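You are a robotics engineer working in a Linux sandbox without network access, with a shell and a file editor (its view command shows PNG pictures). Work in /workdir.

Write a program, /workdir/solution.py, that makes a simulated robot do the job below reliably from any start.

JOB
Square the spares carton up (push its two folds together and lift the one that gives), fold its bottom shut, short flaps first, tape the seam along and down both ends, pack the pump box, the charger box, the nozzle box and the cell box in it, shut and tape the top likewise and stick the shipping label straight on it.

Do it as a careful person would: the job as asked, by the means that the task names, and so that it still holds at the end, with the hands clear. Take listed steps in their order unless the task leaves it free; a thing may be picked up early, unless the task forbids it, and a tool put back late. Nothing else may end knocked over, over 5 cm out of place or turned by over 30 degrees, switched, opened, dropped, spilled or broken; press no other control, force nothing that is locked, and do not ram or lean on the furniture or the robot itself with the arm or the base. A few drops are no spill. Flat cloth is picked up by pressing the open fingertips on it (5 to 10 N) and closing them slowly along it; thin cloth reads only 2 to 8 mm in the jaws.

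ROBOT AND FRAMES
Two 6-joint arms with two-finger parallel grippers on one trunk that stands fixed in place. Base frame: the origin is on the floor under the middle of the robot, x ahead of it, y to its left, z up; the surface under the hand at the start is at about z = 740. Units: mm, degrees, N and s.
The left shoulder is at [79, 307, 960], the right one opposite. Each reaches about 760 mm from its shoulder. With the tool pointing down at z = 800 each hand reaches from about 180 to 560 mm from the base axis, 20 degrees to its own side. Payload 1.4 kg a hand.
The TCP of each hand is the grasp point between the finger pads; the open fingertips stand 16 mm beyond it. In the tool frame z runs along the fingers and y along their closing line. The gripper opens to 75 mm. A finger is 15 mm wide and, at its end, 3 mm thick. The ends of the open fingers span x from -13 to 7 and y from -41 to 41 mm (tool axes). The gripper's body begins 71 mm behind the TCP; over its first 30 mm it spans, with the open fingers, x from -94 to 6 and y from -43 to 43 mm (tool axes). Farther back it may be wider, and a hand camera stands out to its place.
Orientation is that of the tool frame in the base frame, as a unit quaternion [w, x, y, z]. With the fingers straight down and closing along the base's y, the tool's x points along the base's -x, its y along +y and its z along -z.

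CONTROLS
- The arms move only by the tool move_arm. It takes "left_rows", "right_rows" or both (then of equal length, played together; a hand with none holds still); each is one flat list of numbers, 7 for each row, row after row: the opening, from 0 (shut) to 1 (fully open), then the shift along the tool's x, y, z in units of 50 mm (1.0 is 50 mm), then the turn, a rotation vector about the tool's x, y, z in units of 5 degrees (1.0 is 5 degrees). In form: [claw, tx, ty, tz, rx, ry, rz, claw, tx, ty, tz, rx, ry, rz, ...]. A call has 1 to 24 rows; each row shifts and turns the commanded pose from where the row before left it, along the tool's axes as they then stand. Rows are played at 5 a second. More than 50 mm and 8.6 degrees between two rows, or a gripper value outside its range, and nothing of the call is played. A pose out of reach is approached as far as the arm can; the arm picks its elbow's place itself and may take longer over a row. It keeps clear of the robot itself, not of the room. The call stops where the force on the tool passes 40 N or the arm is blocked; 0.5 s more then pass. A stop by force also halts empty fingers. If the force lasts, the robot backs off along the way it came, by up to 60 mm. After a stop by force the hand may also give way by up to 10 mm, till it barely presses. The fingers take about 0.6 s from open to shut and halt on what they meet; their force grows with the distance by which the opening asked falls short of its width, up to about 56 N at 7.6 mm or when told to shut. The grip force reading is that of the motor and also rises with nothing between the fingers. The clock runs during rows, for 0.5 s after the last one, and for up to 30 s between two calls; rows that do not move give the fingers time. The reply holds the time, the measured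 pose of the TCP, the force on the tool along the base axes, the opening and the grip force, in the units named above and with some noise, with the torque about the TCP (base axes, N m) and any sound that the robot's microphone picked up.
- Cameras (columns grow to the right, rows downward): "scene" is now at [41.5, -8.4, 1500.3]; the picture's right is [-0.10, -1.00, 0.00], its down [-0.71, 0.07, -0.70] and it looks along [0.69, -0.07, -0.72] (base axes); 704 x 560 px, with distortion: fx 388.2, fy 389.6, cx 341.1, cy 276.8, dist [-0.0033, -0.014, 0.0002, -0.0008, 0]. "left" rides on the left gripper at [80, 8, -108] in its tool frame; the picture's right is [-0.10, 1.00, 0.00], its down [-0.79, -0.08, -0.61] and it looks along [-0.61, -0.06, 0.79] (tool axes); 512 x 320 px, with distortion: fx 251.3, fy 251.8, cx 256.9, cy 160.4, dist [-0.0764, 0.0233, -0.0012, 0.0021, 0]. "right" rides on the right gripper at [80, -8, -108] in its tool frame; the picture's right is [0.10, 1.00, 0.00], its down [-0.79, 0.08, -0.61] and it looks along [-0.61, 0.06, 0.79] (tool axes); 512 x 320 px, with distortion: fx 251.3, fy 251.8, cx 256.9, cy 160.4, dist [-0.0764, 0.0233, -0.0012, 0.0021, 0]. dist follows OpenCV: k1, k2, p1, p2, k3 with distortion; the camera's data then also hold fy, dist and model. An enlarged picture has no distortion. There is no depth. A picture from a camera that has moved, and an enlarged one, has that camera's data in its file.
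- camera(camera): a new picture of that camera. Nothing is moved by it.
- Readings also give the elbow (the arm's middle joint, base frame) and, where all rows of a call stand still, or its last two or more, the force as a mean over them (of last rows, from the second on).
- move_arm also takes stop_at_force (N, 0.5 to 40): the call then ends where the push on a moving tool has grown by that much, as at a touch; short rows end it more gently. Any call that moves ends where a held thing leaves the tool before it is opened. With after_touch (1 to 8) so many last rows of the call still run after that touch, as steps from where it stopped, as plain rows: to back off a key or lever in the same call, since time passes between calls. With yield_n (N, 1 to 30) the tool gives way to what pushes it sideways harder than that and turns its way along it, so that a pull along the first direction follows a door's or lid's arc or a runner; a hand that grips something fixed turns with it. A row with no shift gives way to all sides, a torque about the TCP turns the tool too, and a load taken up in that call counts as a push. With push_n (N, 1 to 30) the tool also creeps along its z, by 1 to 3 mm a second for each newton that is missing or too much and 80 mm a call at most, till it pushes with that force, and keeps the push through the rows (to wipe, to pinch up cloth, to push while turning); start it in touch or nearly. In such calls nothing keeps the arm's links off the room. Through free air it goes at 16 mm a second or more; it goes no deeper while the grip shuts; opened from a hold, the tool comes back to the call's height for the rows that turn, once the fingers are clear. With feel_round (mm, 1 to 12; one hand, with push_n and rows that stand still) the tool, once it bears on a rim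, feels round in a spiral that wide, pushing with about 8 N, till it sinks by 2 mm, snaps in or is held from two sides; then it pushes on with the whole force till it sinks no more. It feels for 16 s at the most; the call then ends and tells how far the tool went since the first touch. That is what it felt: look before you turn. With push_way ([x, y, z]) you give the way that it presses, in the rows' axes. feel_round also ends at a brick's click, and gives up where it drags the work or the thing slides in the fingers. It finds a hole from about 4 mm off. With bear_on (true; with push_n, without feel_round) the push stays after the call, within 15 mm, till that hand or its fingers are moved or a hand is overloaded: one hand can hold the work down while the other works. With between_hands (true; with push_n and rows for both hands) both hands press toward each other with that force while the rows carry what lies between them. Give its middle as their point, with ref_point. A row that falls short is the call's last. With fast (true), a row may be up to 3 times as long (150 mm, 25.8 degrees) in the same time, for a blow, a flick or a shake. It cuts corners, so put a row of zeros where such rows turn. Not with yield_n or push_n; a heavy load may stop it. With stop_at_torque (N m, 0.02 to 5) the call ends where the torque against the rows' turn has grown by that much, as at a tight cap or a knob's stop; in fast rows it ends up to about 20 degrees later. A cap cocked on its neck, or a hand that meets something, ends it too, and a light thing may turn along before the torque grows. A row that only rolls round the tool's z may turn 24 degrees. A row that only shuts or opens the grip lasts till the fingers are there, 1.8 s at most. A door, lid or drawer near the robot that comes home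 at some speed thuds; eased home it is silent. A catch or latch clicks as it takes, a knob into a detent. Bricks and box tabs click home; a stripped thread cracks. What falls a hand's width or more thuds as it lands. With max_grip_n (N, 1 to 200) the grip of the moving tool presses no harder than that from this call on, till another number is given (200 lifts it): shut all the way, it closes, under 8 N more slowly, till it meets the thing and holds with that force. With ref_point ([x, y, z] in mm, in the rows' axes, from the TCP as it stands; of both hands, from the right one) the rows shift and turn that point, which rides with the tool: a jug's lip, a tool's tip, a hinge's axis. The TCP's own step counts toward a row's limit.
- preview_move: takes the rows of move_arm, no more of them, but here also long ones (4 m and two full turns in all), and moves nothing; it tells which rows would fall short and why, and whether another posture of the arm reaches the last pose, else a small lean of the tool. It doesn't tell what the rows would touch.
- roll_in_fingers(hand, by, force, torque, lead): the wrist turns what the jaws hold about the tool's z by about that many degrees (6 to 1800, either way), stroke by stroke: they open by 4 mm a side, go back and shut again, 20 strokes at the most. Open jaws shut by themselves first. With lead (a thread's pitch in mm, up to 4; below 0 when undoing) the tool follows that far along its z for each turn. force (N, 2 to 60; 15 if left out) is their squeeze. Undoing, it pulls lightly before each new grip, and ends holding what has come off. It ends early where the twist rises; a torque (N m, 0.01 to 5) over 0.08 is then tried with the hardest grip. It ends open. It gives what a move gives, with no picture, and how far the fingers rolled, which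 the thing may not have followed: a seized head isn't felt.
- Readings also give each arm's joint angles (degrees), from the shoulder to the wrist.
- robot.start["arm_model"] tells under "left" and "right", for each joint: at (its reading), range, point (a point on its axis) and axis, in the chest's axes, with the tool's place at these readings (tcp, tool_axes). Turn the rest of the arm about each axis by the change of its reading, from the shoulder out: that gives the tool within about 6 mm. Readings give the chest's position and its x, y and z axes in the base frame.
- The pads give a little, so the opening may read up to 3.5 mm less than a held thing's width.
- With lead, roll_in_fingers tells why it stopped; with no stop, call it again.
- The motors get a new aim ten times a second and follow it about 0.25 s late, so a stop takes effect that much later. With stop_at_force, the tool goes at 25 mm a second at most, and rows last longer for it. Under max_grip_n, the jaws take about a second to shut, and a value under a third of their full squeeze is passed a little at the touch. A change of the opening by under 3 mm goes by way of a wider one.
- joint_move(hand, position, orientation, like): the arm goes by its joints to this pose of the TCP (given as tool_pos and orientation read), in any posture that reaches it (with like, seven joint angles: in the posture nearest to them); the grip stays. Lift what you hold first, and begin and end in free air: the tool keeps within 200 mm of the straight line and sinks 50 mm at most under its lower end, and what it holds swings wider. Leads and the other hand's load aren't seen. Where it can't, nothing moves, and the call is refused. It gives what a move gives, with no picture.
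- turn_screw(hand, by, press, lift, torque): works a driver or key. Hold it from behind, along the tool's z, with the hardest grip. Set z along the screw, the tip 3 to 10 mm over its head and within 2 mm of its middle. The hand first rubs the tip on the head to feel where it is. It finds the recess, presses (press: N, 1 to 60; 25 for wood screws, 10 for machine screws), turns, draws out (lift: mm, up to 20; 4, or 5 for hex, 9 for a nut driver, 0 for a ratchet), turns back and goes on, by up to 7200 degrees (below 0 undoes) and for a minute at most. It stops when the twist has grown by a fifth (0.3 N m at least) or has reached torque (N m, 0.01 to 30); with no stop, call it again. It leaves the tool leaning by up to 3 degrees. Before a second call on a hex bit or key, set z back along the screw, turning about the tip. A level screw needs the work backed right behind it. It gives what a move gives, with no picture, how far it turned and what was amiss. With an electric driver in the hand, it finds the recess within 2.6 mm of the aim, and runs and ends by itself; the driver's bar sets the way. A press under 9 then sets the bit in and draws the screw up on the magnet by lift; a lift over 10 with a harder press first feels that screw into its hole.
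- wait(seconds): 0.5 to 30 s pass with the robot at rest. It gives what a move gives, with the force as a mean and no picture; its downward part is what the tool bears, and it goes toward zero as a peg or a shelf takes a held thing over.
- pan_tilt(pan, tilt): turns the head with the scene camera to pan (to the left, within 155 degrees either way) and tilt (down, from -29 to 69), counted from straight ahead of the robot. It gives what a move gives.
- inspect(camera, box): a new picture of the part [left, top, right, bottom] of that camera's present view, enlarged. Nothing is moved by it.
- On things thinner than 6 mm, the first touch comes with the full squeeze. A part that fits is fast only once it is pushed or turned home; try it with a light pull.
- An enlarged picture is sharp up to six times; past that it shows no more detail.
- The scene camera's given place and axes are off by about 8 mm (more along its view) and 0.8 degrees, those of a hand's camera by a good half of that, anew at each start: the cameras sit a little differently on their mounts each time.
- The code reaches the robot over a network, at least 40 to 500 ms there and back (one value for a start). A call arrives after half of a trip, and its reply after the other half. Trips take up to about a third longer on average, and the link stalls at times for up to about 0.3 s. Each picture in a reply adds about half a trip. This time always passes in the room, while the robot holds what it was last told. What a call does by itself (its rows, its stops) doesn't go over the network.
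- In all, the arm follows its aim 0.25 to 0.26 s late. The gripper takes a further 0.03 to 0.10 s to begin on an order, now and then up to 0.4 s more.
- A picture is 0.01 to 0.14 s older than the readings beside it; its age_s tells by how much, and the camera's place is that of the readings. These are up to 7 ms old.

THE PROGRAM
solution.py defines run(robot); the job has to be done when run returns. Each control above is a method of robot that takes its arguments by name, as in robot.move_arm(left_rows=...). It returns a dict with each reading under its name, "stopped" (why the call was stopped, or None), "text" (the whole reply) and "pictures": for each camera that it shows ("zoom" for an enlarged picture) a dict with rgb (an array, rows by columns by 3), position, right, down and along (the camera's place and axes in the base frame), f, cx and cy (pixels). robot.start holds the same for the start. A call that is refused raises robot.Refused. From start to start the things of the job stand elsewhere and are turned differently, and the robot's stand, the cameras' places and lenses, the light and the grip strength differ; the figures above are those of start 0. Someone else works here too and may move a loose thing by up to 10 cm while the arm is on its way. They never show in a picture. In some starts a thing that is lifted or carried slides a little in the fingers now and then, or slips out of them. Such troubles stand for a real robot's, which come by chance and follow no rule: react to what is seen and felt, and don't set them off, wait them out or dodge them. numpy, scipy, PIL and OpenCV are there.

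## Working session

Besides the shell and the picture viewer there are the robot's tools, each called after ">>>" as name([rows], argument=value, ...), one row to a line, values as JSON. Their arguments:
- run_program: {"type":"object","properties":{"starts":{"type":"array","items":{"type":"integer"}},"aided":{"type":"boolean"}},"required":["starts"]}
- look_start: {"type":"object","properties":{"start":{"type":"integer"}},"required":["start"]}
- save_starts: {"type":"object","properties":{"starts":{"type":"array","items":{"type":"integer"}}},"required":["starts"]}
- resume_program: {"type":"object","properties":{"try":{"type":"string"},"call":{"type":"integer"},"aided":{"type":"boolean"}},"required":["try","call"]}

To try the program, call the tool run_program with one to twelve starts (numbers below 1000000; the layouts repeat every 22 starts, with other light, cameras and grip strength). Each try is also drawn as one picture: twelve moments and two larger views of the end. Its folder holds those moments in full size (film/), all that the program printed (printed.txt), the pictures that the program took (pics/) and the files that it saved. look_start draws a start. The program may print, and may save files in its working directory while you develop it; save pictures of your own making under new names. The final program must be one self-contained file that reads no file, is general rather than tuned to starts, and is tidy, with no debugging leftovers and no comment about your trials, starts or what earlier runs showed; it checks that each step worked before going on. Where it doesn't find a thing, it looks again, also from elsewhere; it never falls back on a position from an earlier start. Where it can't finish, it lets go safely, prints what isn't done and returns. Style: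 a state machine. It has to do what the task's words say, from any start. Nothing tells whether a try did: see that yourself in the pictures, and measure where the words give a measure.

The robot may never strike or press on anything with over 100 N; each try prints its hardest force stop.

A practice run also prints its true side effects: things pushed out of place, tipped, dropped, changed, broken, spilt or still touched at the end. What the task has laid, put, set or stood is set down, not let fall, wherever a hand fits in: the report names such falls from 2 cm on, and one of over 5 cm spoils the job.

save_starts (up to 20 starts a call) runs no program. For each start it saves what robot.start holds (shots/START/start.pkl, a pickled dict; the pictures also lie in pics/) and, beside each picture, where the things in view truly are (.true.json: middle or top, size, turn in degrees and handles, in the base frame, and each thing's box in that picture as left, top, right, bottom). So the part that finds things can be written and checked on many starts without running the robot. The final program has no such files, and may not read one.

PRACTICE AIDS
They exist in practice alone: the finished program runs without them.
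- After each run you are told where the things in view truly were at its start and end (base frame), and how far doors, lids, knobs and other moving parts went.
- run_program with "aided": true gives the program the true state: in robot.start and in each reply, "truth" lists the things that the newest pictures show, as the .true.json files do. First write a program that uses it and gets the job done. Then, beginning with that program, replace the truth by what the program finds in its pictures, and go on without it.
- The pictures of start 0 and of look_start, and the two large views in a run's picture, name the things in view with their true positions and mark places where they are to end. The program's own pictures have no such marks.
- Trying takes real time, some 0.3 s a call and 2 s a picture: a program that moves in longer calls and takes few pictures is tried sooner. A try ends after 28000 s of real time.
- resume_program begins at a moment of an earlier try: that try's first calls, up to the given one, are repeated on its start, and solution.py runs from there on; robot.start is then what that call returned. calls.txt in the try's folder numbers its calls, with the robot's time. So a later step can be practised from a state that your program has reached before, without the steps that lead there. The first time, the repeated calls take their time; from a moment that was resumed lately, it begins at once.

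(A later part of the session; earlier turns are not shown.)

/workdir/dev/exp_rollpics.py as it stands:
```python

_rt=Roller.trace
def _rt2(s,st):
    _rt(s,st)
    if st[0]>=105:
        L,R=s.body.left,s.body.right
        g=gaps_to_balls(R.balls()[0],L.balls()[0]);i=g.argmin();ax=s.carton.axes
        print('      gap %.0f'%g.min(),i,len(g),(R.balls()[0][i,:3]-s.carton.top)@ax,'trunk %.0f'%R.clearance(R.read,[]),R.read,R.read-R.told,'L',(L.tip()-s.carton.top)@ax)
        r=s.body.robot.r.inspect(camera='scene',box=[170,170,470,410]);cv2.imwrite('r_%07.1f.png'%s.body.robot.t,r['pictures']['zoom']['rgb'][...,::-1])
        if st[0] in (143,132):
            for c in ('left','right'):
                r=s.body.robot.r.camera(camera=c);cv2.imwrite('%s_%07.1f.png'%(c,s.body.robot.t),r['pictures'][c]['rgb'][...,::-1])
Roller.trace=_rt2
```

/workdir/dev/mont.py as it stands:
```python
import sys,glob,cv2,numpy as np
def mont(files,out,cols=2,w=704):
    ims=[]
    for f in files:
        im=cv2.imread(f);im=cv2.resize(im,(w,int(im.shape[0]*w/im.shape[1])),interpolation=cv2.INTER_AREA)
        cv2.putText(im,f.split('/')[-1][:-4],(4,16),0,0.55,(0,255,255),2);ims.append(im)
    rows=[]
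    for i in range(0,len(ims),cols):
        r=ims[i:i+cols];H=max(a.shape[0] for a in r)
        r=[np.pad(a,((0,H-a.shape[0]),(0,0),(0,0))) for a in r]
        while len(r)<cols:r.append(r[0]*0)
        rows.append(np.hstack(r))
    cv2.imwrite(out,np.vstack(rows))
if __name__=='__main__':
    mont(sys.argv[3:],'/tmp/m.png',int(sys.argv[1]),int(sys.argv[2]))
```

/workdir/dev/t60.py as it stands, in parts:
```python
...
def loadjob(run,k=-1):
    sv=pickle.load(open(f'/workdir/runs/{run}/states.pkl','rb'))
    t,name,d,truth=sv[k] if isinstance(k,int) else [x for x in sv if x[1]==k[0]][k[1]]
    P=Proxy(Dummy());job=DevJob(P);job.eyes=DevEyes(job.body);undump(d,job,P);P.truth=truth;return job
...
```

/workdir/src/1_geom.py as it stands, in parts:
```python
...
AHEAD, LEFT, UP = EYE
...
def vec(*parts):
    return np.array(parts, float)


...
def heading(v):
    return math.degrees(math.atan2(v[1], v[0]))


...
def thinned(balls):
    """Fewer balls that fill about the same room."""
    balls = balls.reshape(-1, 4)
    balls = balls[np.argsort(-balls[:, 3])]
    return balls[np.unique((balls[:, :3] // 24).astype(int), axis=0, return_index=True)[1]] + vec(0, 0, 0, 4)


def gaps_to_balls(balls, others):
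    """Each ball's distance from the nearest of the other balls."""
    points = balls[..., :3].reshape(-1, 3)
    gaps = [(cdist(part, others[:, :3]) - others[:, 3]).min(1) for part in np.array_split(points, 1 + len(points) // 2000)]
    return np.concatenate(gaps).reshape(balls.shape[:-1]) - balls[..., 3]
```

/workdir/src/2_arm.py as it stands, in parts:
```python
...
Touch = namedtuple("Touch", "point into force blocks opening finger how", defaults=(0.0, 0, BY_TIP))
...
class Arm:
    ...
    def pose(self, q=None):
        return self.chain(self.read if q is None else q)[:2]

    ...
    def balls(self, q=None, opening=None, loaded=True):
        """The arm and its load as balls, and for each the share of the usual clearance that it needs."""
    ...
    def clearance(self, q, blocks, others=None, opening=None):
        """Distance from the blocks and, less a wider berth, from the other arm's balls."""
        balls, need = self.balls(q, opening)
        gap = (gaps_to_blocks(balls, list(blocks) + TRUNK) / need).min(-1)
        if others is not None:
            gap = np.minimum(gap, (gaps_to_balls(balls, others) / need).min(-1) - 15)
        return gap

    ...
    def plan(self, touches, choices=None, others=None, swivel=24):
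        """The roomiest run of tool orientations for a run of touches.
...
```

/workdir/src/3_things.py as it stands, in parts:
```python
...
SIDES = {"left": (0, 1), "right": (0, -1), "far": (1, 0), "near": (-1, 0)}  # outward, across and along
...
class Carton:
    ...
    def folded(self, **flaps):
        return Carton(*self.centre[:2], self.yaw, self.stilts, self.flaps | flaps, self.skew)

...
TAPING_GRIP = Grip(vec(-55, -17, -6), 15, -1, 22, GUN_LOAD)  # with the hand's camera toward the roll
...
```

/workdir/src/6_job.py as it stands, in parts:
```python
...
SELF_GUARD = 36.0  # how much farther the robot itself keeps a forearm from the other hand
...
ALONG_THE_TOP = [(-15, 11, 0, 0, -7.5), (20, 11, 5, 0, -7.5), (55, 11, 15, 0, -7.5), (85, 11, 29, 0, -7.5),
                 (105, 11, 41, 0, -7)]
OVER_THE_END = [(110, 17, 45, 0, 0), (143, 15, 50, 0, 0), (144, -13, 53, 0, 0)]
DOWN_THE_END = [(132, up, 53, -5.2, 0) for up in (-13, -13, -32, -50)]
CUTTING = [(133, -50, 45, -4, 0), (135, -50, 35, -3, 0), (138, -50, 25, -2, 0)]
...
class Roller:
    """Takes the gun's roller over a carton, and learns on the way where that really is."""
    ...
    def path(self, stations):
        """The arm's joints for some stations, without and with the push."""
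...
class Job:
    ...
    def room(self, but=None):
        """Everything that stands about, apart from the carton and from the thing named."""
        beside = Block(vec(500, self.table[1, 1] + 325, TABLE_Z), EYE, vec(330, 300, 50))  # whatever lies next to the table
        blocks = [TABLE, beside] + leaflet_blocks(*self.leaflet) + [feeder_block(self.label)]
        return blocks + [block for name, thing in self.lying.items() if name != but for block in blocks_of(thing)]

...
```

```bash
cd /workdir; grep -A40 "roll 105" runs/100_start19/log.txt | cut -c1-190; ls runs/100_start19; python3 dev/mont.py 3 520 $(ls -v runs/100_start19/r_*.png | head -6) $(ls -v runs/100_start19/left_*.png | head -2) $(ls -v runs/100_start19/right_*.png | head -1)
```

```text
    roll 105 11 41 0 -7 | -1 114 13 | F [ 1.1 -0.2 -6.8] sh 0 7 2 | ao 1 4 -1 rip [325.0, -250.0, 876.0] y-5
      gap 37 74 102 [  9.5 108.6  14.3] trunk 76 [ 85.2 -18.7 123.3  -3.  152.9 -22.4] [-0.3 -0.1 -0.9  1.7  1.1 -2.5] L [54.1 81.7  0.7]
    roll 110 17 45 0 0 | -1 115 19 | F [1.2 0.4 0.8] sh 0 7 2 | ao 2 5 -1  [325.0, -250.0, 876.0] y-5
      gap 37 74 102 [  9.  110.4  21. ] trunk 66 [ 87.5 -14.7 121.6  -4.1 156.3 -25.1] [-0.4  1.   0.3  3.  -2.   3. ] L [53.8 81.7  0.9]
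    roll 143 15 50 0 0 | 0 149 17 | F [-0.2  1.   0.7] sh 0 7 2 | ao 2 6 -2  [325.0, -250.0, 876.0] y-5
      gap 45 91 102 [  0.1 345.6 217.8] trunk 36 [ 92.9  -4.1 116.5  -6.5 162.5 -26.2] [-0.4  0.9  0.7  1.5 -2.1  2.7] L [53.8 81.7  0.9]
    roll 144 -13 53 0 0 | 0 151 -8 | F [0.3 1.  0.8] sh 0 7 2 | ao 2 6 -3  [325.0, -250.0, 876.0] y-5
      gap 54 79 102 [ -4.4 176.2 109.5] trunk 29 [ 93.9  -0.2 120.9 -15.  164.  -28.7] [-0.4  0.4  0.3  2.  -2.2  3.1] L [53.8 81.7  0.9]
    roll 132 -13 53 -5 0 | -5 147 -14 | F [12.  -8.4  2.3] sh 0 13 2 | ao 4 6 -2 rip [325.0, -250.0, 876.0] y-5
      gap 55 79 102 [-10.5 168.6 103.8] trunk 31 [ 93.8  -1.9 122.6 -14.  164.5 -25.9] [ 1.6  0.7 -2.  -0.4 -5.8 12.2] L [53.7 82.1  0.4]
    roll 132 -13 53 -5 0 | -22 94 20 | F [ 0.4  0.7 -0.1] sh 0 13 2 | ao 10 6 -8  [325.0, -251.0, 876.0] y-5
      gap 53 74 102 [-12.3  89.2  22.6] trunk 38 [ 92.2  -0.9 123.4 -12.2 168.5 -35.2] [-0.1  0.4  0.6  0.8 -2.   2.7] L [53.7 82.1  0.4]
tape: the gun is held up
HALT
calls.txt
film
film.png
left_01016.4.png
left_01022.4.png
left_01024.9.png
log.txt
pics
printed.txt
r_01011.5.png
r_01013.5.png
r_01016.4.png
r_01019.8.png
r_01022.4.png
r_01024.9.png
right_01016.4.png
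right_01022.4.png
right_01024.9.png
see_0919.9.pkl
see_0953.9.pkl
solution.py
states.pkl
```

View /tmp/m.png

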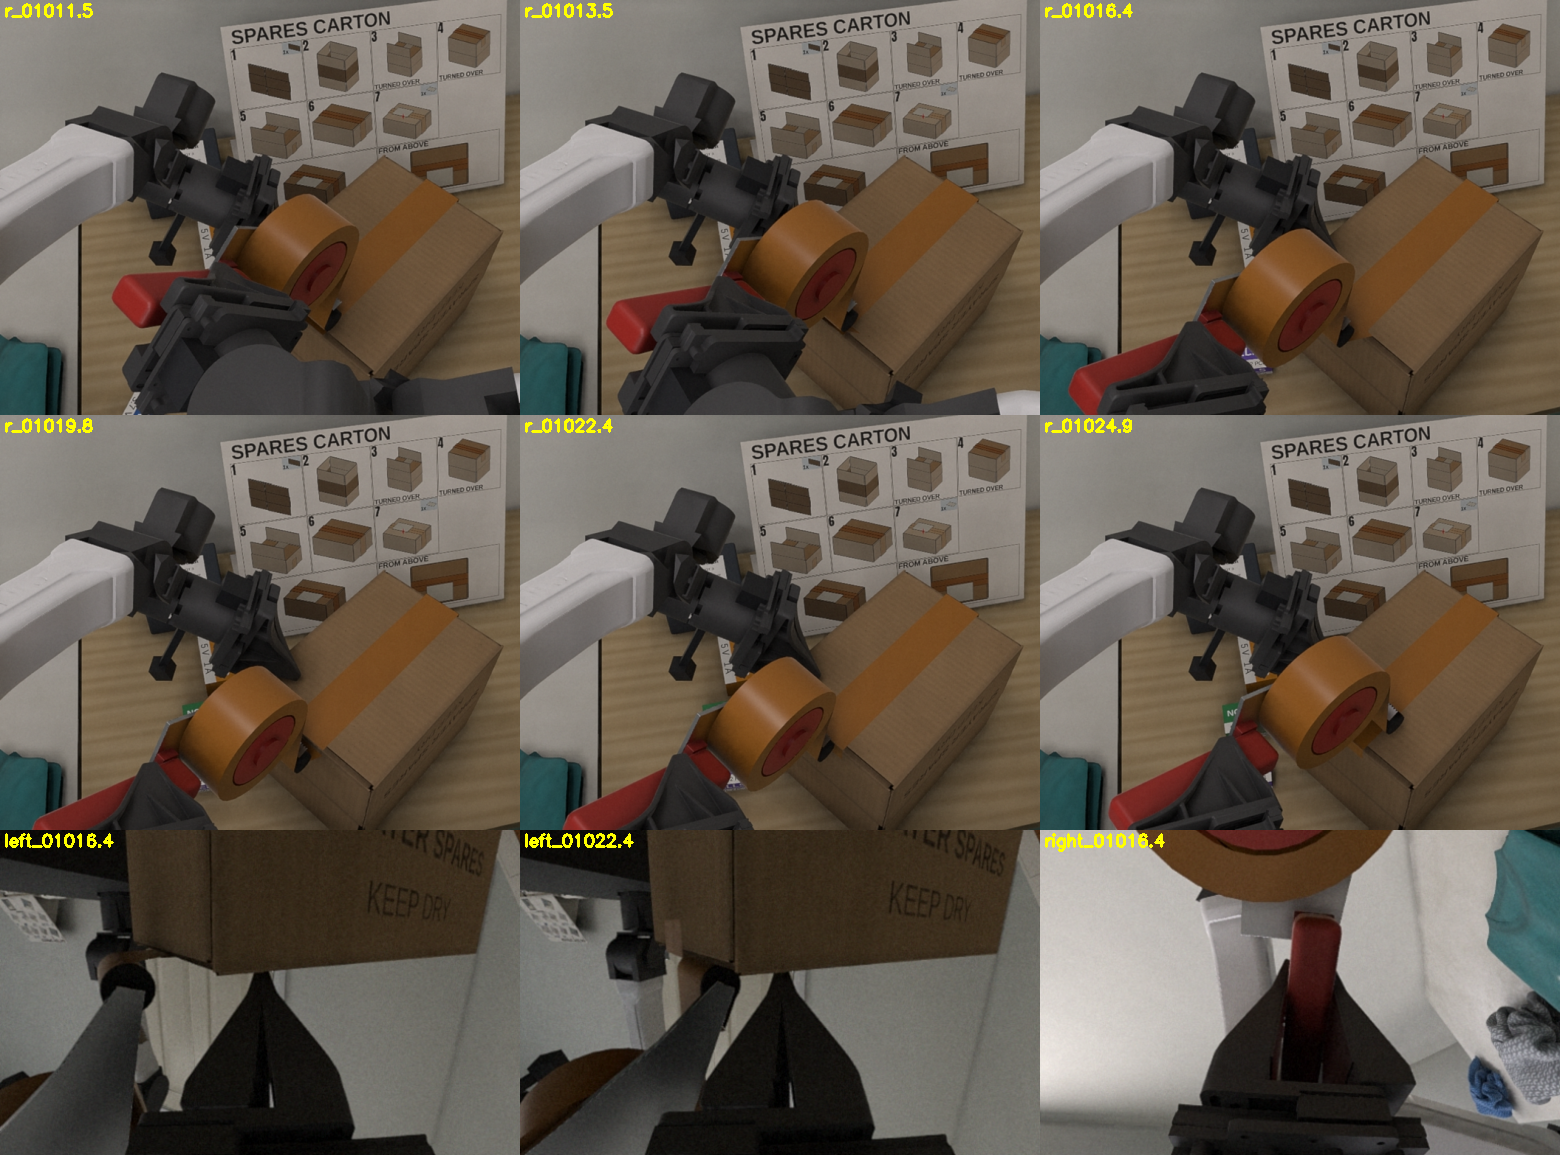

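```bash
cd /workdir; export OMP_NUM_THREADS=1 OPENBLAS_NUM_THREADS=1; python3 dev/build.py at=095_start20:tape:0 UNTIL=put_gun_down RECOVER=0 x=exp_rollpics.py; cat > dev/t76.py <<'E'
exec(open('/workdir/dev/t60.py').read().split("\nif __name__=='__main__':\n    job")[0])
import glob,builtins,re
print=builtins.print
for run,k in (('095_start19',0),('095_start20',0),('095_start16',0),('095_start16',1),('095_start18',0),('095_start4',0)):
    job=loadjob(run,('tape',k));R=job.right;L=job.left;c=job.carton;print(run,c.centre,'%.1f'%c.yaw,job.leaflet[0])
    R.load=TAPING_GRIP.load
    f,p=Roller(job.body,c).path(ALONG_THE_TOP + OVER_THE_END + DOWN_THE_END + CUTTING);print('  J5 max',f[:,4].max(),p[:,4].max(),'trunk',R.clearance(f,[]).min())
    real=thinned(R.balls(f,22)[0]);guard=thinned(R.balls(f,22,False)[0])+vec(0,0,0,SELF_GUARD)
    blocks=job.room('gun')+c.folded(**dict.fromkeys(SIDES,90)).blocks()
    for across in (54,66,76):
        o=[]
        for along in (-20,10,40,72,95):
            pt=c.top+c.along*along+c.across*across
            pl=L.plan([Touch(pt,-UP,c.along*2-UP*17,blocks)],None,[np.vstack([real,guard])]);q=pl.free[0];A=L.pose(q)[1];b=L.balls(q,0)[0]
            o.append('%4.1f(%4d,%2d g%2.0f/%2.0f b%2.0f)'%(min(pl.cost,99),heading(A[:,2]),-math.degrees(math.asin(A[2,2])),gaps_to_balls(b,real).min(),gaps_to_balls(b,guard).min(),L.clearance(q,blocks,opening=0)))
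        print('  ',across,*o)
E
python3 dev/t76.py
```

```text
resume 095_start20 call 469 850.9 850.9
095_start19 [ 381.2 -199.1  876.8] 33.2 573.5196704052393
  J5 max 160.3901172761299 164.5317581656605 trunk 37.67460632324219
   54  6.8(-118, 4 g35/20 b 3)  3.0(-110,16 g30/21 b 9)  1.5(-113,21 g27/25 b16)  0.8(-112,21 g27/35 b16)  0.6(-107,33 g28/33 b19)
   66  4.5(-107,11 g33/21 b 7)  2.3(-109,16 g35/26 b 9)  0.8(-111,21 g38/31 b16)  0.6(-115,26 g32/35 b19)  0.5(-101,46 g36/34 b23)
   76  3.5(-106,11 g37/25 b14)  1.5(-108,16 g39/30 b16)  0.6(-110,21 g42/36 b21)  0.4(-104,33 g41/37 b21)  0.3(-100,46 g42/38 b23)
095_start20 [ 411.  -217.5  876.8] 36.6 638.9357018899248
  J5 max 148.97365699716906 152.60003389707083 trunk 58.09333038330078
   54  4.1(-107,11 g35/27 b 7)  2.1(-112,21 g24/26 b13)  0.8(-112,21 g27/38 b16)  0.6(-107,33 g26/35 b19)  0.6(-107,33 g28/44 b19)
   66  3.4( -98,21 g41/25 b14)  1.9(-111,21 g35/32 b13)  0.7( -95,39 g33/33 b18)  0.5( -94,39 g34/38 b21)  0.3(-101,46 g36/41 b23)
   76  2.9( -97,21 g45/29 b18)  1.6(-107,16 g50/42 b16)  0.6(-110,21 g48/48 b21)  0.4(-104,33 g34/45 b28)  0.3(-100,46 g45/42 b25)
095_start16 [ 423.5 -171.3  876.8] 37.1 642.217434725867
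  J5 max 143.87595045041863 147.81619045941954 trunk 51.60289764404297
   54  7.4(-114, 4 g33/17 b 3)  3.2(-106,16 g28/20 b 9)  1.7(-109,21 g27/24 b16)  0.8(-108,21 g27/34 b16)  0.6(-102,33 g28/32 b19)
   66  5.1(-103,11 g30/19 b 7)  2.2(-105,16 g33/25 b 9)  0.9(-107,21 g37/31 b16)  0.6(-111,26 g32/34 b19)  0.5( -97,46 g36/33 b23)
   76  3.9(-102,11 g34/23 b14)  1.5(-104,16 g37/30 b16)  0.6(-106,21 g40/36 b21)  0.4(-100,33 g40/36 b21)  0.3( -96,46 g41/37 b23)
095_start16 [ 426.  -170.   876.8] 36.3 642.217434725867
  J5 max 143.92112581365367 147.88816095695356 trunk 55.111656188964844
   54 10.2(-113, 4 g27/13 b 3)  4.8(-103,11 g28/19 b 7)  2.2(-105,16 g28/25 b 9)  1.0(-108,21 g26/29 b16)  0.7(-111,26 g27/33 b17)
   66  7.0(-112, 4 g32/18 b 3)  3.2(-104,16 g27/20 b 9)  1.4(-107,21 g32/26 b16)  0.7(-110,26 g31/31 b19)  0.5(-101,33 g38/34 b19)
   76  5.6(-102,11 g28/18 b14)  2.2(-103,16 g31/24 b15)  0.9(-106,21 g35/30 b21)  0.5(-109,26 g39/35 b19)  0.5(-100,33 g42/39 b21)
095_start18 [ 395.1 -151.2  876.8] 39.5 585.5693609073974
  J5 max 149.87103745972524 153.82238860829912 trunk 25.718231201171875
   54  2.2(-106,16 g26/27 b12)  0.9(-109,21 g27/31 b16)  0.6( -92,39 g33/32 b18)  0.5(-109,38 g30/33 b21)  0.5(-109,38 g26/40 b21)
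   66  1.4( -98,27 g37/27 b12)  0.8(-112,26 g35/30 b19)  0.5(-102,33 g42/37 b19)  0.3( -98,46 g38/40 b23)  0.3( -98,46 g34/42 b25)
   76  1.1(-107,21 g45/29 b21)  0.6(-111,26 g43/35 b19)  0.4(-101,33 g34/39 b28)  0.3( -97,46 g43/40 b25)  0.2( -96,46 g37/41 b29)
095_start4 [ 328.7 -162.4  876.8] 27.7 534.9389485998845
  J5 max 164.11403044218596 168.41099654397993 trunk 5.020172119140625
   54 16.6(-120, 4 g20/ 8 b 3)  7.8(-101,21 g21/14 b 1)  4.1(-104,27 g23/18 b 6)  1.8(-114,21 g27/23 b16)  1.3(-108,33 g23/27 b12)
   66 10.4(-119, 4 g24/13 b 3)  5.7(-111,16 g21/15 b 9)  2.9(-110,16 g32/21 b 9)  1.2(-113,21 g33/28 b16)  0.8(-112,21 g36/31 b16)
   76  7.5(-118, 4 g28/17 b 3)  4.0(-110,16 g23/18 b15)  2.1(-109,16 g35/25 b15)  0.8(-111,21 g37/31 b21)  0.6(-115,26 g36/31 b19)
```

```bash
cd /workdir; grep -n "== tape" -A45 runs/095_start16/log.txt | cut -c1-190 | grep -v "^[0-9]*-    roll -1" | grep -B14 -A3 "other arm\|tape: " | head -50
```

```text
85:red[511 -617 25] red[511 -617 25] == tape 859
86-  see carton [ 423.7 -171.1] yaw 37.0 l 86 r 99 f 53 n 48 err [ 0  3  0 -8  5  1  0]
87-  gun seen-model roller [ 1.8  1.7 -1.5] rot [ 0.4  0.4 -1.6] true-seen [-4.8  1.   6.8]
88-  plan hold l 0.03 (-52,54)-(-52,54)
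89-  see carton [ 430.8 -165.8] yaw 32.2 l 86 r 99 f 90 n 90 err [ 8  7 -5 -8  5  0  0]
101-    roll -80 11 0 0 -8 | 5 -95 2 | F [-0.1  0.6 -7.2] sh 0 -0 -8 | ao 0 5 -2 rip [355.0, -224.0, 876.0] y-5
102-    roll -50 11 0 0 -8 | 5 -61 2 | F [-0.7  0.7 -6.7] sh 0 -0 -8 | ao -2 11 -2 rip [355.0, -224.0, 876.0] y-5
103-  plan  l 0.82 (-108,21)-(-108,21)
105-    roll 20 11 5 0 -8 | -3 23 2 | F [ 0.8  0.3 -8.2] sh 0 -0 -9 | ao -1 10 -2 rip [357.0, -223.0, 876.0] y-5
106-    roll 55 11 15 0 -8 | 0 58 2 | F [-0.4  0.4 -7.2] sh 0 -0 -9 | ao -1 8 -2 rip [357.0, -223.0, 876.0] y-5
107-    roll 85 11 29 0 -8 | -2 86 4 | F [ 0.1  0.4 -7.9] sh 0 -0 -8 | ao -0 8 -2 rip [356.0, -223.0, 876.0] y-5
108-    roll 105 11 41 0 -7 | -3 104 4 | F [-0.3  0.6 -7.5] sh 0 -0 -8 | ao 1 8 -2 rip [356.0, -223.0, 876.0] y-5
109-  !! right hand out of reach, approached as far as the arm can: row 3 (row 3: the arm would meet the other arm; short by 7.0 mm and 2.0 degrees)
110-  !! right hand out of reach, approached as far as the arm can: row 2 (row 2: the arm would meet the other arm; short by 7.0 mm and 1.0 degrees)
111-tape: a pose was out of reach
112-== put_gun_down 979
113-== check_tape 994
114-  see carton [ 425.  -170.6] yaw 37.0 l 86 r 99 f 98 n 95 err [ 1  1  0 -9  5  7  5]
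```

```bash
cd /workdir; export OMP_NUM_THREADS=1 OPENBLAS_NUM_THREADS=1; python3 - <<'E'
import glob,re,numpy as np
np.set_printoptions(precision=0,suppress=True)
for f in sorted(glob.glob('runs/08[0-9]_start*/log.txt')+glob.glob('runs/09[0-9]_start*/log.txt')):
    L=open(f).read().split('\n')
    for i,l in enumerate(L):
        if 'plan hold' in l:
            def p(l):
                m=re.search(r'see carton \[\s*([-\d.]+)\s+([-\d.]+)\s*\] yaw ([-\d.]+).*err \[(.*)\]',l)
                return m and (np.array(list(map(float,m.groups()[:3]))),np.array(list(map(float,m.group(4).split()[:3]))))
            a=next((p(x) for x in L[i::-1] if p(x)),None);b=p(L[i+1])
            if a and b: print(f[5:-8],'moved',(b[0]-b[1])-(a[0]-a[1]),'seen diff',b[0]-a[0],'err diff',b[1]-a[1],'yaw errs',a[1][2],b[1][2])
E
sed -n '/def edge_score/,/def find_fingertip/p;/def find_sheets/,/def find_stuck/p' src/5_eyes.py; cat dev/see.py | head -30; ls runs/095_start16/see_08* runs/095_start20/see_08*
```

```text
088_start0 moved [ 0. -0.  0.] seen diff [-1. -0.  0.] err diff [-1.  0.  0.] yaw errs -1.0 -1.0
088_start0 moved [-1.  1. -1.] seen diff [-1.  0. -0.] err diff [ 0. -1.  1.] yaw errs -1.0 0.0
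088_start2 moved [ 0. -0.  0.] seen diff [-1. -1.  0.] err diff [-1. -1.  0.] yaw errs 0.0 0.0
088_start2 moved [1. 1. 0.] seen diff [1. 0. 0.] err diff [ 0. -1.  0.] yaw errs 0.0 0.0
088_start2 moved [2. 1. 0.] seen diff [ 0. -1.  0.] err diff [-2. -2.  0.] yaw errs 0.0 0.0
088_start2 moved [ 0. -0.  0.] seen diff [-3. -1.  1.] err diff [-3. -1.  1.] yaw errs 0.0 1.0
088_start3 moved [-0. -1.  0.] seen diff [-2. -0.  0.] err diff [-2.  1.  0.] yaw errs -1.0 -1.0
088_start3 moved [-0. -0.  0.] seen diff [-0. -1.  0.] err diff [ 0. -1.  0.] yaw errs -1.0 -1.0
088_start6 moved [-0.  0. -0.] seen diff [-0.  0. -0.] err diff [0. 0. 0.] yaw errs -1.0 -1.0
088_start6 moved [-1.  0.  0.] seen diff [-3. -2.  1.] err diff [-2. -2.  1.] yaw errs -1.0 0.0
092_start10 moved [-0.  0.  0.] seen diff [-1.  0.  0.] err diff [-1.  0.  0.] yaw errs 0.0 0.0
092_start10 moved [-1. -1. -0.] seen diff [-1. -1.  1.] err diff [0. 0. 1.] yaw errs -1.0 0.0
092_start11 moved [-2. -1.  0.] seen diff [-2. -1.  0.] err diff [0. 0. 0.] yaw errs 0.0 0.0
092_start11 moved [ 0. -0. -1.] seen diff [-1. -0.  0.] err diff [-1.  0.  1.] yaw errs -1.0 0.0
092_start14 moved [ 0.  0. -0.] seen diff [-2.  0.  0.] err diff [-2.  0.  1.] yaw errs -1.0 0.0
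092_start14 moved [ 0. -0.  1.] seen diff [-4. -2.  2.] err diff [-4. -2.  1.] yaw errs 0.0 1.0
092_start17 moved [ 0.  1. -1.] seen diff [-1.  0.  0.] err diff [-1. -1.  1.] yaw errs 0.0 1.0
092_start17 moved [-1.  0.  0.] seen diff [-1. -2.  0.] err diff [ 0. -2.  0.] yaw errs 0.0 0.0
092_start21 moved [-1. -0. -0.] seen diff [-2. -1.  1.] err diff [-1. -1.  1.] yaw errs 0.0 1.0
092_start21 moved [-1.  0.  0.] seen diff [-1. -1.  0.] err diff [ 0. -1.  0.] yaw errs 0.0 0.0
092_start7 moved [-0.  0.  0.] seen diff [-0.  0.  0.] err diff [0. 0. 0.] yaw errs 0.0 0.0
092_start7 moved [ 0. -2.  1.] seen diff [-1. -1.  1.] err diff [-1.  1.  0.] yaw errs 0.0 0.0
095_start1 moved [ 0.  0. -0.] seen diff [ 0.  0. -0.] err diff [0. 0. 0.] yaw errs -1.0 -1.0
095_start1 moved [-1. -0.  1.] seen diff [-3. -2.  1.] err diff [-2. -1.  0.] yaw errs -1.0 -1.0
095_start16 moved [-1.  1.  0.] seen diff [ 7.  5. -5.] err diff [ 8.  4. -5.] yaw errs 0.0 -5.0
095_start16 moved [ 2.  1. -0.] seen diff [ 2.  1. -0.] err diff [0. 0. 0.] yaw errs -1.0 -1.0
095_start16 moved [-0.  0.  0.] seen diff [-3. -2.  2.] err diff [-3. -2.  2.] yaw errs 0.0 2.0
095_start18 moved [-2.  1.  2.] seen diff [-2. -1.  1.] err diff [ 0. -2. -1.] yaw errs 0.0 -1.0
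095_start18 moved [ 0. -0.  0.] seen diff [-1. -0.  0.] err diff [-1.  0.  0.] yaw errs 0.0 0.0
095_start19 moved [-1. -1.  0.] seen diff [-2. -1.  0.] err diff [-1.  0.  0.] yaw errs -1.0 -1.0
095_start20 moved [-1. -1.  0.] seen diff [ 3.  3. -3.] err diff [ 4.  4. -3.] yaw errs 0.0 -3.0
095_start20 moved [2. 1. 0.] seen diff [-2.  1.  1.] err diff [-4.  0.  1.] yaw errs -1.0 0.0
095_start20 moved [0. 0. 1.] seen diff [-4. -2.  1.] err diff [-4. -2.  0.] yaw errs 0.0 0.0
095_start4 moved [ 2.  0. -0.] seen diff [-0.  0.  1.] err diff [-2.  0.  1.] yaw errs -1.0 0.0
095_start4 moved [ 1.  1. -0.] seen diff [ 0. -0.  1.] err diff [-1. -1.  1.] yaw errs -1.0 0.0
095_start4 moved [2. 0. 0.] seen diff [1. 0. 0.] err diff [-1.  0.  0.] yaw errs -1.0 -1.0
095_start4 moved [2. 1. 0.] seen diff [ 1. -0.  0.] err diff [-1. -1.  0.] yaw errs -1.0 -1.0
095_start4 moved [-0. -0.  0.] seen diff [-2. -1.  1.] err diff [-1. -1.  1.] yaw errs -1.0 0.0
095_start5 moved [-1. -0. -0.] seen diff [-1. -0. -0.] err diff [0. 0. 0.] yaw errs 0.0 0.0
095_start5 moved [ 0. -0. -1.] seen diff [-2. -2.  0.] err diff [-2. -1.  1.] yaw errs -1.0 0.0
096_start9 moved [-1. -0. -0.] seen diff [-1. -0. -0.] err diff [0. 0. 0.] yaw errs 0.0 0.0
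099_start19 moved [-0. -1. -0.] seen diff [-1. -1. -0.] err diff [-1.  0.  0.] yaw errs -1.0 -1.0
099_start19 moved [1. 0. 0.] seen diff [-1.  2.  0.] err diff [-2.  1.  0.] yaw errs -1.0 -1.0
    def edge_score(self, blur):
        """A function that tells how well the visible edges of some sheets lie on edges of the picture.

        An edge is a step in warmth or light, or the line of fluting where card is cut.
        """
        fluting = np.abs(self.light - cv2.GaussianBlur(self.light, (0, 0), 3)) * (self.light > -1.8)
        maps = np.dstack([np.clip(self.warmth, -0.02, 0.09) / 0.04, self.light / 0.2, self.clear, fluting / 0.04])
        maps = cv2.GaussianBlur(maps, (0, 0), blur)
        along = np.linspace(0.06, 0.94, 12)[:, None]

        def score(sheets):
            sheets = np.array(sheets)
            points = (sheets[:, :, None] * (1 - along) + np.roll(sheets, -1, 1)[:, :, None] * along).reshape(-1, 12, 3)
            first, second = sheets[:, 1] - sheets[:, 0], sheets[:, 3] - sheets[:, 0]
            normals = np.cross(first, second)
            into_sheet = np.linalg.inv(np.stack([first, second, normals], -1))
            start = np.einsum("sij,snj->sni", into_sheet, points.reshape(1, -1, 3) - sheets[:, :1])
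            ray = np.einsum("sij,nj->sni", into_sheet, unit(self.place - points.reshape(-1, 3)))
            far = -start[..., 2:] / ray[..., 2:]
            inside = np.abs(start[..., :2] + ray[..., :2] * far - 0.5).max(-1) < 0.495
            seen = ~(inside & (far[..., 0] > 5)).any(0).reshape(-1, 12)
            pixels = self.pixels(points)
            run = pixels[:, -1] - pixels[:, 0]
            aside = (unit(run + 1e-6)[:, ::-1] * (1, -1) * blur * 1.5)[:, None]
            one, on, other = (cv2.remap(maps, (pixels + way * aside).astype(np.float32), None, cv2.INTER_LINEAR)
                              for way in (1, 0, -1))
            step = np.sqrt(((one - other)[..., :2] ** 2).sum(-1) + on[..., 3] ** 2)
            worth = (step / (step + 1) - 0.3) * seen * (on[..., 2] > 0.98)
            facing = np.abs((unit(normals) * unit(self.place - sheets.mean(1))).sum(1))
            return worth.mean(1) @ (np.linalg.norm(run, axis=1) * np.repeat(np.minimum(1, facing / 0.15), 4))
        return score

    # ---- finding things; each gives what it found and how sure it is, from -1 to 1

    def find_fingertip(self, place, axes):
    def find_sheets(self, build, starts, steps, scans=()):
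        """Fits a thing of card, which build makes from some numbers, first by its outline and then by its edges.

        scans lists (index, values): those numbers are tried through their whole range as well.
        """
        card = self.card() * self.clear
        scale = self.scale(build(*starts[0]).sheets()[0][0])
        coarse, fine = self.edge_score(3.5 * scale), self.edge_score(1.6 * scale)

        def score(edges, *numbers):
            sheets = build(*numbers).sheets()
            return self.cover(card, sheets) / (scale * 14) + (edges(sheets) if edges else 0)

        def scanned(edges, numbers):
            for index, values in scans:
                tries = [np.concatenate([numbers[:index], [value], numbers[index + 1:]]) for value in values]
                numbers = max(tries, key=lambda numbers: score(edges, *numbers))
            return numbers

        rest = starts[0][3:]
        pose = best_of(lambda *pose: score(None, *pose, *rest), [start[:3] for start in starts], (15, 15, 6), 1)[0]
        numbers = scanned(coarse, np.concatenate([pose, rest]))
        numbers = climb(lambda *numbers: score(coarse, *numbers), numbers, steps, 1)[0]
        numbers = climb(lambda *numbers: score(fine, *numbers), scanned(fine, numbers), np.array(steps) / 2)[0]
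        thing = build(*numbers)
        return thing, self.share(card, thing.sheets()) / max(0.7, self.share(np.abs(card), thing.sheets()))

    def find_tube(self, guess, wide):
        guess = guess or Tube(*WHOLE_TABLE.mean(0)[:2], 0, 0)
        return self.find_sheets(lambda x, y, yaw, angle: Tube(x, y, yaw, max(angle, 0), guess.shut),
                                [(*pose, guess.angle) for pose in poses_near(*guess.foot[:2], guess.yaw, wide)],
                                (6, 6, 2, 5), [(3, range(0, 130, 4))])

    def find_carton(self, guess, wide, loose):
        """The flaps named in loose are measured, from any angle once folded; the others are taken as guessed."""
        def build(x, y, yaw, skew, *flaps):
            flaps = {side: min(angle, guess.flaps[side] + 10) for side, angle in zip(loose, flaps)}
            return Carton(x, y, yaw, guess.stilts, guess.flaps | flaps, np.clip(skew, -12, 12))

        packed = (np.max([self.coloured(name) for name in BOX_SIZES] + [self.white()], 0) > 0).astype(np.uint8)
        packed *= self.outline([guess.top + CIRCLE * 70 * (1, 1, 0)])
        self.clear *= 1 - cv2.dilate(cv2.erode(packed, np.ones((3, 3))), np.ones((21, 21)))
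        rest = guess.skew, *(guess.flaps[side] for side in loose)
        return self.find_sheets(build, [(*pose, *rest) for pose in poses_near(*guess.centre[:2], guess.yaw, wide)],
                                (5, 5, 2, 2) + (6,) * len(loose),
                                [(k, range(-9, 100, 3)) for k, side in enumerate(loose, 4) if guess.flaps[side] > 25])

    def find_stuck_label(self, carton):
"""see.py files... : overlay of found (yellow) and true (green)"""
exec(open('/workdir/dev/t37.py').read().split("\nif __name__")[0])
def loadsee(f):
    g,c,T,mount,tone,z,clear=pickle.load(open(f,'rb'));P=Proxy(Dummy());P.truth=T
    g,c=undump(g,None,P) if g is None else U(g),U(c);v=View(z,mount,tone);v.clear=clear.astype(np.float32)
    try: t=true_carton(P,g or c)
    except Exception as e: t=None
    return g,c,t,v,z
class J: body=eyes=None
def U(o): return undump(o,J,None)
def draw(im,v,c,col,d=0):
    for s in c.sheets(): cv2.polylines(im,[(v.pixels(s+d)*16).astype(np.int32)],True,col,1,cv2.LINE_AA,4)
if __name__=='__main__':
    out=[]
    for f in sys.argv[1:]:
        g,c,t,v,z=loadsee(f);im=z['rgb'].copy();im2=im.copy();draw(im,v,c,(255,255,0));out+=[im2,im]
    cv2.imwrite('/tmp/m.png',np.vstack([np.hstack(out[i:i+2]) for i in range(0,len(out),2)])[...,::-1])
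runs/095_start16/see_0819.7.pkl
runs/095_start16/see_0859.6.pkl
runs/095_start16/see_0890.2.pkl
runs/095_start20/see_0808.5.pkl
runs/095_start20/see_0850.9.pkl
runs/095_start20/see_0880.3.pkl
```

```bash
cd /workdir; python3 - <<'E'
import glob,re,numpy as np
for f in sorted(glob.glob('runs/088_start*/log.txt')+glob.glob('runs/09[2-6]_start*/log.txt')):
    L=open(f).read().split('\n')
    for i,l in enumerate(L):
        if 'roll 144 -13' in l and 'roll 132' in L[i+1]:
            def p(l):
                m=re.search(r'\| (.*?) \| F.*sh (.*?) \|',l);return m and (np.array(m.group(1).split(),float),np.array(m.group(2).split(),float))
            a=p(l);o=[]
            for k in (1,2,3,4):
                b=p(L[i+k])
                if b: o.append('%4d %4d %s'%(b[0][1]-a[1][1],b[0][2]-a[1][2],'r' if 'rip' in L[i+k] else ' '))
            print('%-12s'%f[5:-8],'sh',a[1][1:],'at %d %d'%(a[0][1]-a[1][1],a[0][2]-a[1][2]),'|'.join(o))
E
```

```text
088_start0   sh [ 3. -2.] at 147 -11  126   -9 r| 126  -11  | 126  -30 r| 126  -50 r
088_start0   sh [ 0. -6.] at 147 -11  126   -8 r| 127  -11  | 127  -31 r| 126  -50 r
088_start2   sh [-1. -6.] at 154 -2  126  -13 r| 126  -15 r| 125  -32  | 126  -52 r
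088_start2   sh [-1. -5.] at 147 -12  128   -9 r| 128  -10  | 128  -30 r| 128  -48 r
088_start3   sh [ 1. -5.] at 144 -11  127  -10 r| 127  -14  | 127  -29 r| 127  -49 r
088_start3   sh [ 1. -5.] at 146 -12  128   -9 r| 128  -12  | 127  -31 r| 128  -48 r
088_start6   sh [ 4. -5.] at 145 -12  125  -10 r| 124  -13  | 125  -28 r| 125  -48 r
088_start6   sh [ 3. -6.] at 146 -12  129   -9 r| 128  -12  | 128  -30 r| 129  -49 r
092_start10  sh [ 0. -6.] at 147 -12  127   -9 r| 127  -13  | 127  -29 r| 127  -48 r
092_start10  sh [ 2. -6.] at 146 -11  127  -10 r| 127  -13  | 127  -30 r| 127  -49 r
092_start11  sh [-0. -6.] at 146 -10  125   -9 r| 124  -14  | 124  -29 r| 125  -49 r
092_start11  sh [ 1. -4.] at 147 -12  128  -11 r| 127  -13  | 128  -30 r| 128  -50 r
092_start14  sh [ 1. -5.] at 146 -12  125  -10 r| 124  -13  | 125  -30 r| 124  -50 r
092_start14  sh [ 1. -6.] at 147 -11  127  -11 r| 126  -12  | 127  -29 r| 126  -50 r
092_start17  sh [-2. -4.] at 146 -12  135  -13 r| 135  -13  | 136  -30  | 137  -50 r
092_start17  sh [-2. -4.] at 152 -14  133  -13 r| 134  -12  | 134  -30 r| 133  -49 r
092_start21  sh [ 1. -6.] at 146 -11  127   -9 r| 126  -12  | 126  -30 r| 127  -49 r
092_start21  sh [ 1. -7.] at 146 -13  129  -12 r| 128  -12  | 129  -31 r| 129  -49 r
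092_start7   sh [-3. -2.] at 145 -12  132   -9 r| 132  -11  | 133  -29 r| 132  -50 r
092_start7   sh [-1. -5.] at 146 -12  130  -10 r| 130  -12  | 130  -32 r| 131  -50 r
095_start1   sh [ 2. -5.] at 146 -10  127   -9 r| 127  -13  | 127  -32 r| 127  -49 r
095_start1   sh [ 2. -4.] at 147 -11  128  -10 r| 128  -14  | 128  -30 r| 128  -49 r
095_start16  sh [ 2. -5.] at 150 -10  128  -10 r| 128  -13  | 128  -30 r| 128  -49 r
095_start16  sh [ 0. -7.] at 147 -12  127  -10  | 127  -12 r| 127  -29 r| 127  -50 r
095_start18  sh [-1. -5.] at 146 -11  128  -10 r| 127  -13  | 128  -30 r| 128  -50 r
095_start18  sh [ 0. -6.] at 148 -12  129  -10 r| 129  -12  | 129  -30 r| 130  -49 r
095_start20  sh [-0. -2.] at 132 6  127    7  | 126    7  | 126    5  
095_start20  sh [-0. -7.] at 145 -12  125   -8 r| 124  -13  | 124  -31 r| 124  -50 r
095_start20  sh [ 1. -6.] at 146 -11  127   -8 r| 126  -12  | 126  -30 r| 126  -49 r
095_start4   sh [ 1. -9.] at 145 -13  127   -9 r| 127  -11  | 127  -30 r| 126  -49 r
095_start4   sh [-1. -6.] at 149 -12  130  -11 r| 130  -13  | 129  -30 r| 129  -48 r
095_start4   sh [ 1. -8.] at 147 -11  127   -9 r| 127  -13  | 127  -30 r| 127  -49 r
095_start4   sh [ 0. -9.] at 145 -12  127   -7 r| 127  -12  | 126  -30 r| 125  -50 r
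095_start4   sh [ 1. -9.] at 147 -12  124   -7 r| 124  -14  | 124  -29 r| 124  -49 r
095_start5   sh [ 2. -5.] at 147 -12  126   -9 r| 126  -12  | 126  -29 r| 125  -47 r
095_start5   sh [ 3. -1.] at 145 -11  131  -11 r| 131  -12  | 131  -31 r| 131  -48 r
096_start9   sh [ 3. -6.] at 146 -10  126   -8 r| 125  -12  | 126  -29 r| 125  -49 r
```

```bash
cd /workdir; ls; wc -l src/*; ls runs | tail -5; cp -r src dev/src_bak8; grep -n "def " src/6_job.py
```

```text
__pycache__
dev
log.txt
pics
runs
shots
solution.py
src
start0
   120 src/1_geom.py
   273 src/2_arm.py
   249 src/3_things.py
   119 src/4_body.py
   506 src/5_eyes.py
  1316 src/6_job.py
  2583 total
096_start9
097_start19
098_start19
099_start19
100_start19
42:    def __init__(self, body, carton, grip=TAPING_GRIP):
47:    def path(self, stations):
57:    def go(self, stations):
75:    def trace(self, station):
82:    def __init__(self, name, balls):
90:    def __init__(self, robot):
104:    def run(self):
109:    def step(self, state):
130:    def done(self, step):
133:    def give_up(self):
143:    def come_clear(self):
161:    def lay_leftovers(self):
174:    def room(self, but=None):
180:    def need_room(self, plans, limit=ROOMY, but=None):
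190:    def may_move(self, name):
193:    def travel(self, arm, goal, but=None, pace=40.0):
202:    def approach(self, arm, goal):
208:    def look_round(self):
213:    def look_at(self, name, loose=()):
226:    def park(self, *arms):
232:    def backed_off(self, arm, q, away, blocks, opening=None):
241:    def pair(self, what, left, right, left_choices=None, right_choices=None, swivel=(24, 24)):
258:    def note(self, what, plans):
261:    def engage(self, plans, away=(), but=None):
272:    def play(self, plans, what, steps=None, pace=8.0):
282:    def let_go(self, away):
288:    def feel_table(self, postures):
298:    def start(self):
307:    def survey(self):
319:    def calibrate_in_air(self):
329:    def calibrate_on_table(self):
339:    def postures_in_sight(self, arm, tips, berth, steepest=0):
353:    def show(self, arm, postures, count, on_table):
370:    def sink(self, arm, q):
380:    def work_spot(self, but=None):
391:    def at_the_folds(self, tube, aside, angle, squeeze, room=()):
400:    def plan_squeeze(self, tube, aside, but=None):
414:    def pop_open(self):
433:        def posture(angle, squeeze, back=0.0):
439:        def go_through(angles, squeezes, pace):
476:    def stop_at_foot(self, tubes, aside):
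485:    def raise_walls(self):
494:        def plan(shove, aside):
521:    def square(self):
528:    def overbend(self):
538:        def plan(shove, aside):
569:    def plan_carry(self, start, end, rolls, ends):
598:    def carry(self, plans, result):
609:    def stand(self):
620:    def lay_down(self):
631:    def fetch_back(self):
645:    def fold_pair(self, sides, up, moment, angle):
655:        def plan(aside):
676:    def press_along(self, plans):
704:    def fold_short(self):
713:    def crease_short(self):
752:    def fold_long(self):
775:    def swivel_goal(self):
780:    def swivel_carton(self, yaw):
800:    def grip_cost(self, arm, name, thing, grip):
806:    def take(self, arm, name, grip):
819:    def close_on(self, arm, held):
829:    def forget(self, arm):
833:    def release(self, arm, play):
836:    def lay(self, arm, place, check=True):
849:    def pack(self):
869:    def bring_nearer(self, name, grips):
879:    def packing_grips(self, name):
882:    def lane(self, name):
887:    def leaning(self, place):
894:    def way_in(self, grip, place):
914:    def go_in(self, way):
919:    def go_down(self, way, offset):
933:    def come_out(self, way):
938:    def set_in(self, name, way, offset):
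946:    def centre_pump(self):
973:    def make_room(self):
997:    def make_way(self, name, balls):
1006:        def crowding(places):
1013:    def free_room(self, name, balls):
1019:    def ferry(self, name, wish):
1050:    def drag_box(self, name):
1062:    def drag(self, name, point, shift, force):
1078:    def gun_cost(self, gun, grip):
1081:    def gun_aside(self, avoid):
1096:    def gun_rest(self):
1108:    def move_gun(self, goal):
1119:    def fetch_gun(self):
1129:    def tape(self):
1161:    def put_gun_down(self):
1167:    def check_tape(self):
1177:    def put_gun_back(self):
1184:    def plan_taping(self, carton):
1212:    def fetch_label(self):
1242:    def stick_label(self):
1252:        def plan(aside):
1275:    def press_label(self):
1296:    def check_label(self):
1301:    def trace(self, *words):
1305:def total_cost(plans):
1309:def roomiest(plan, variants):
```

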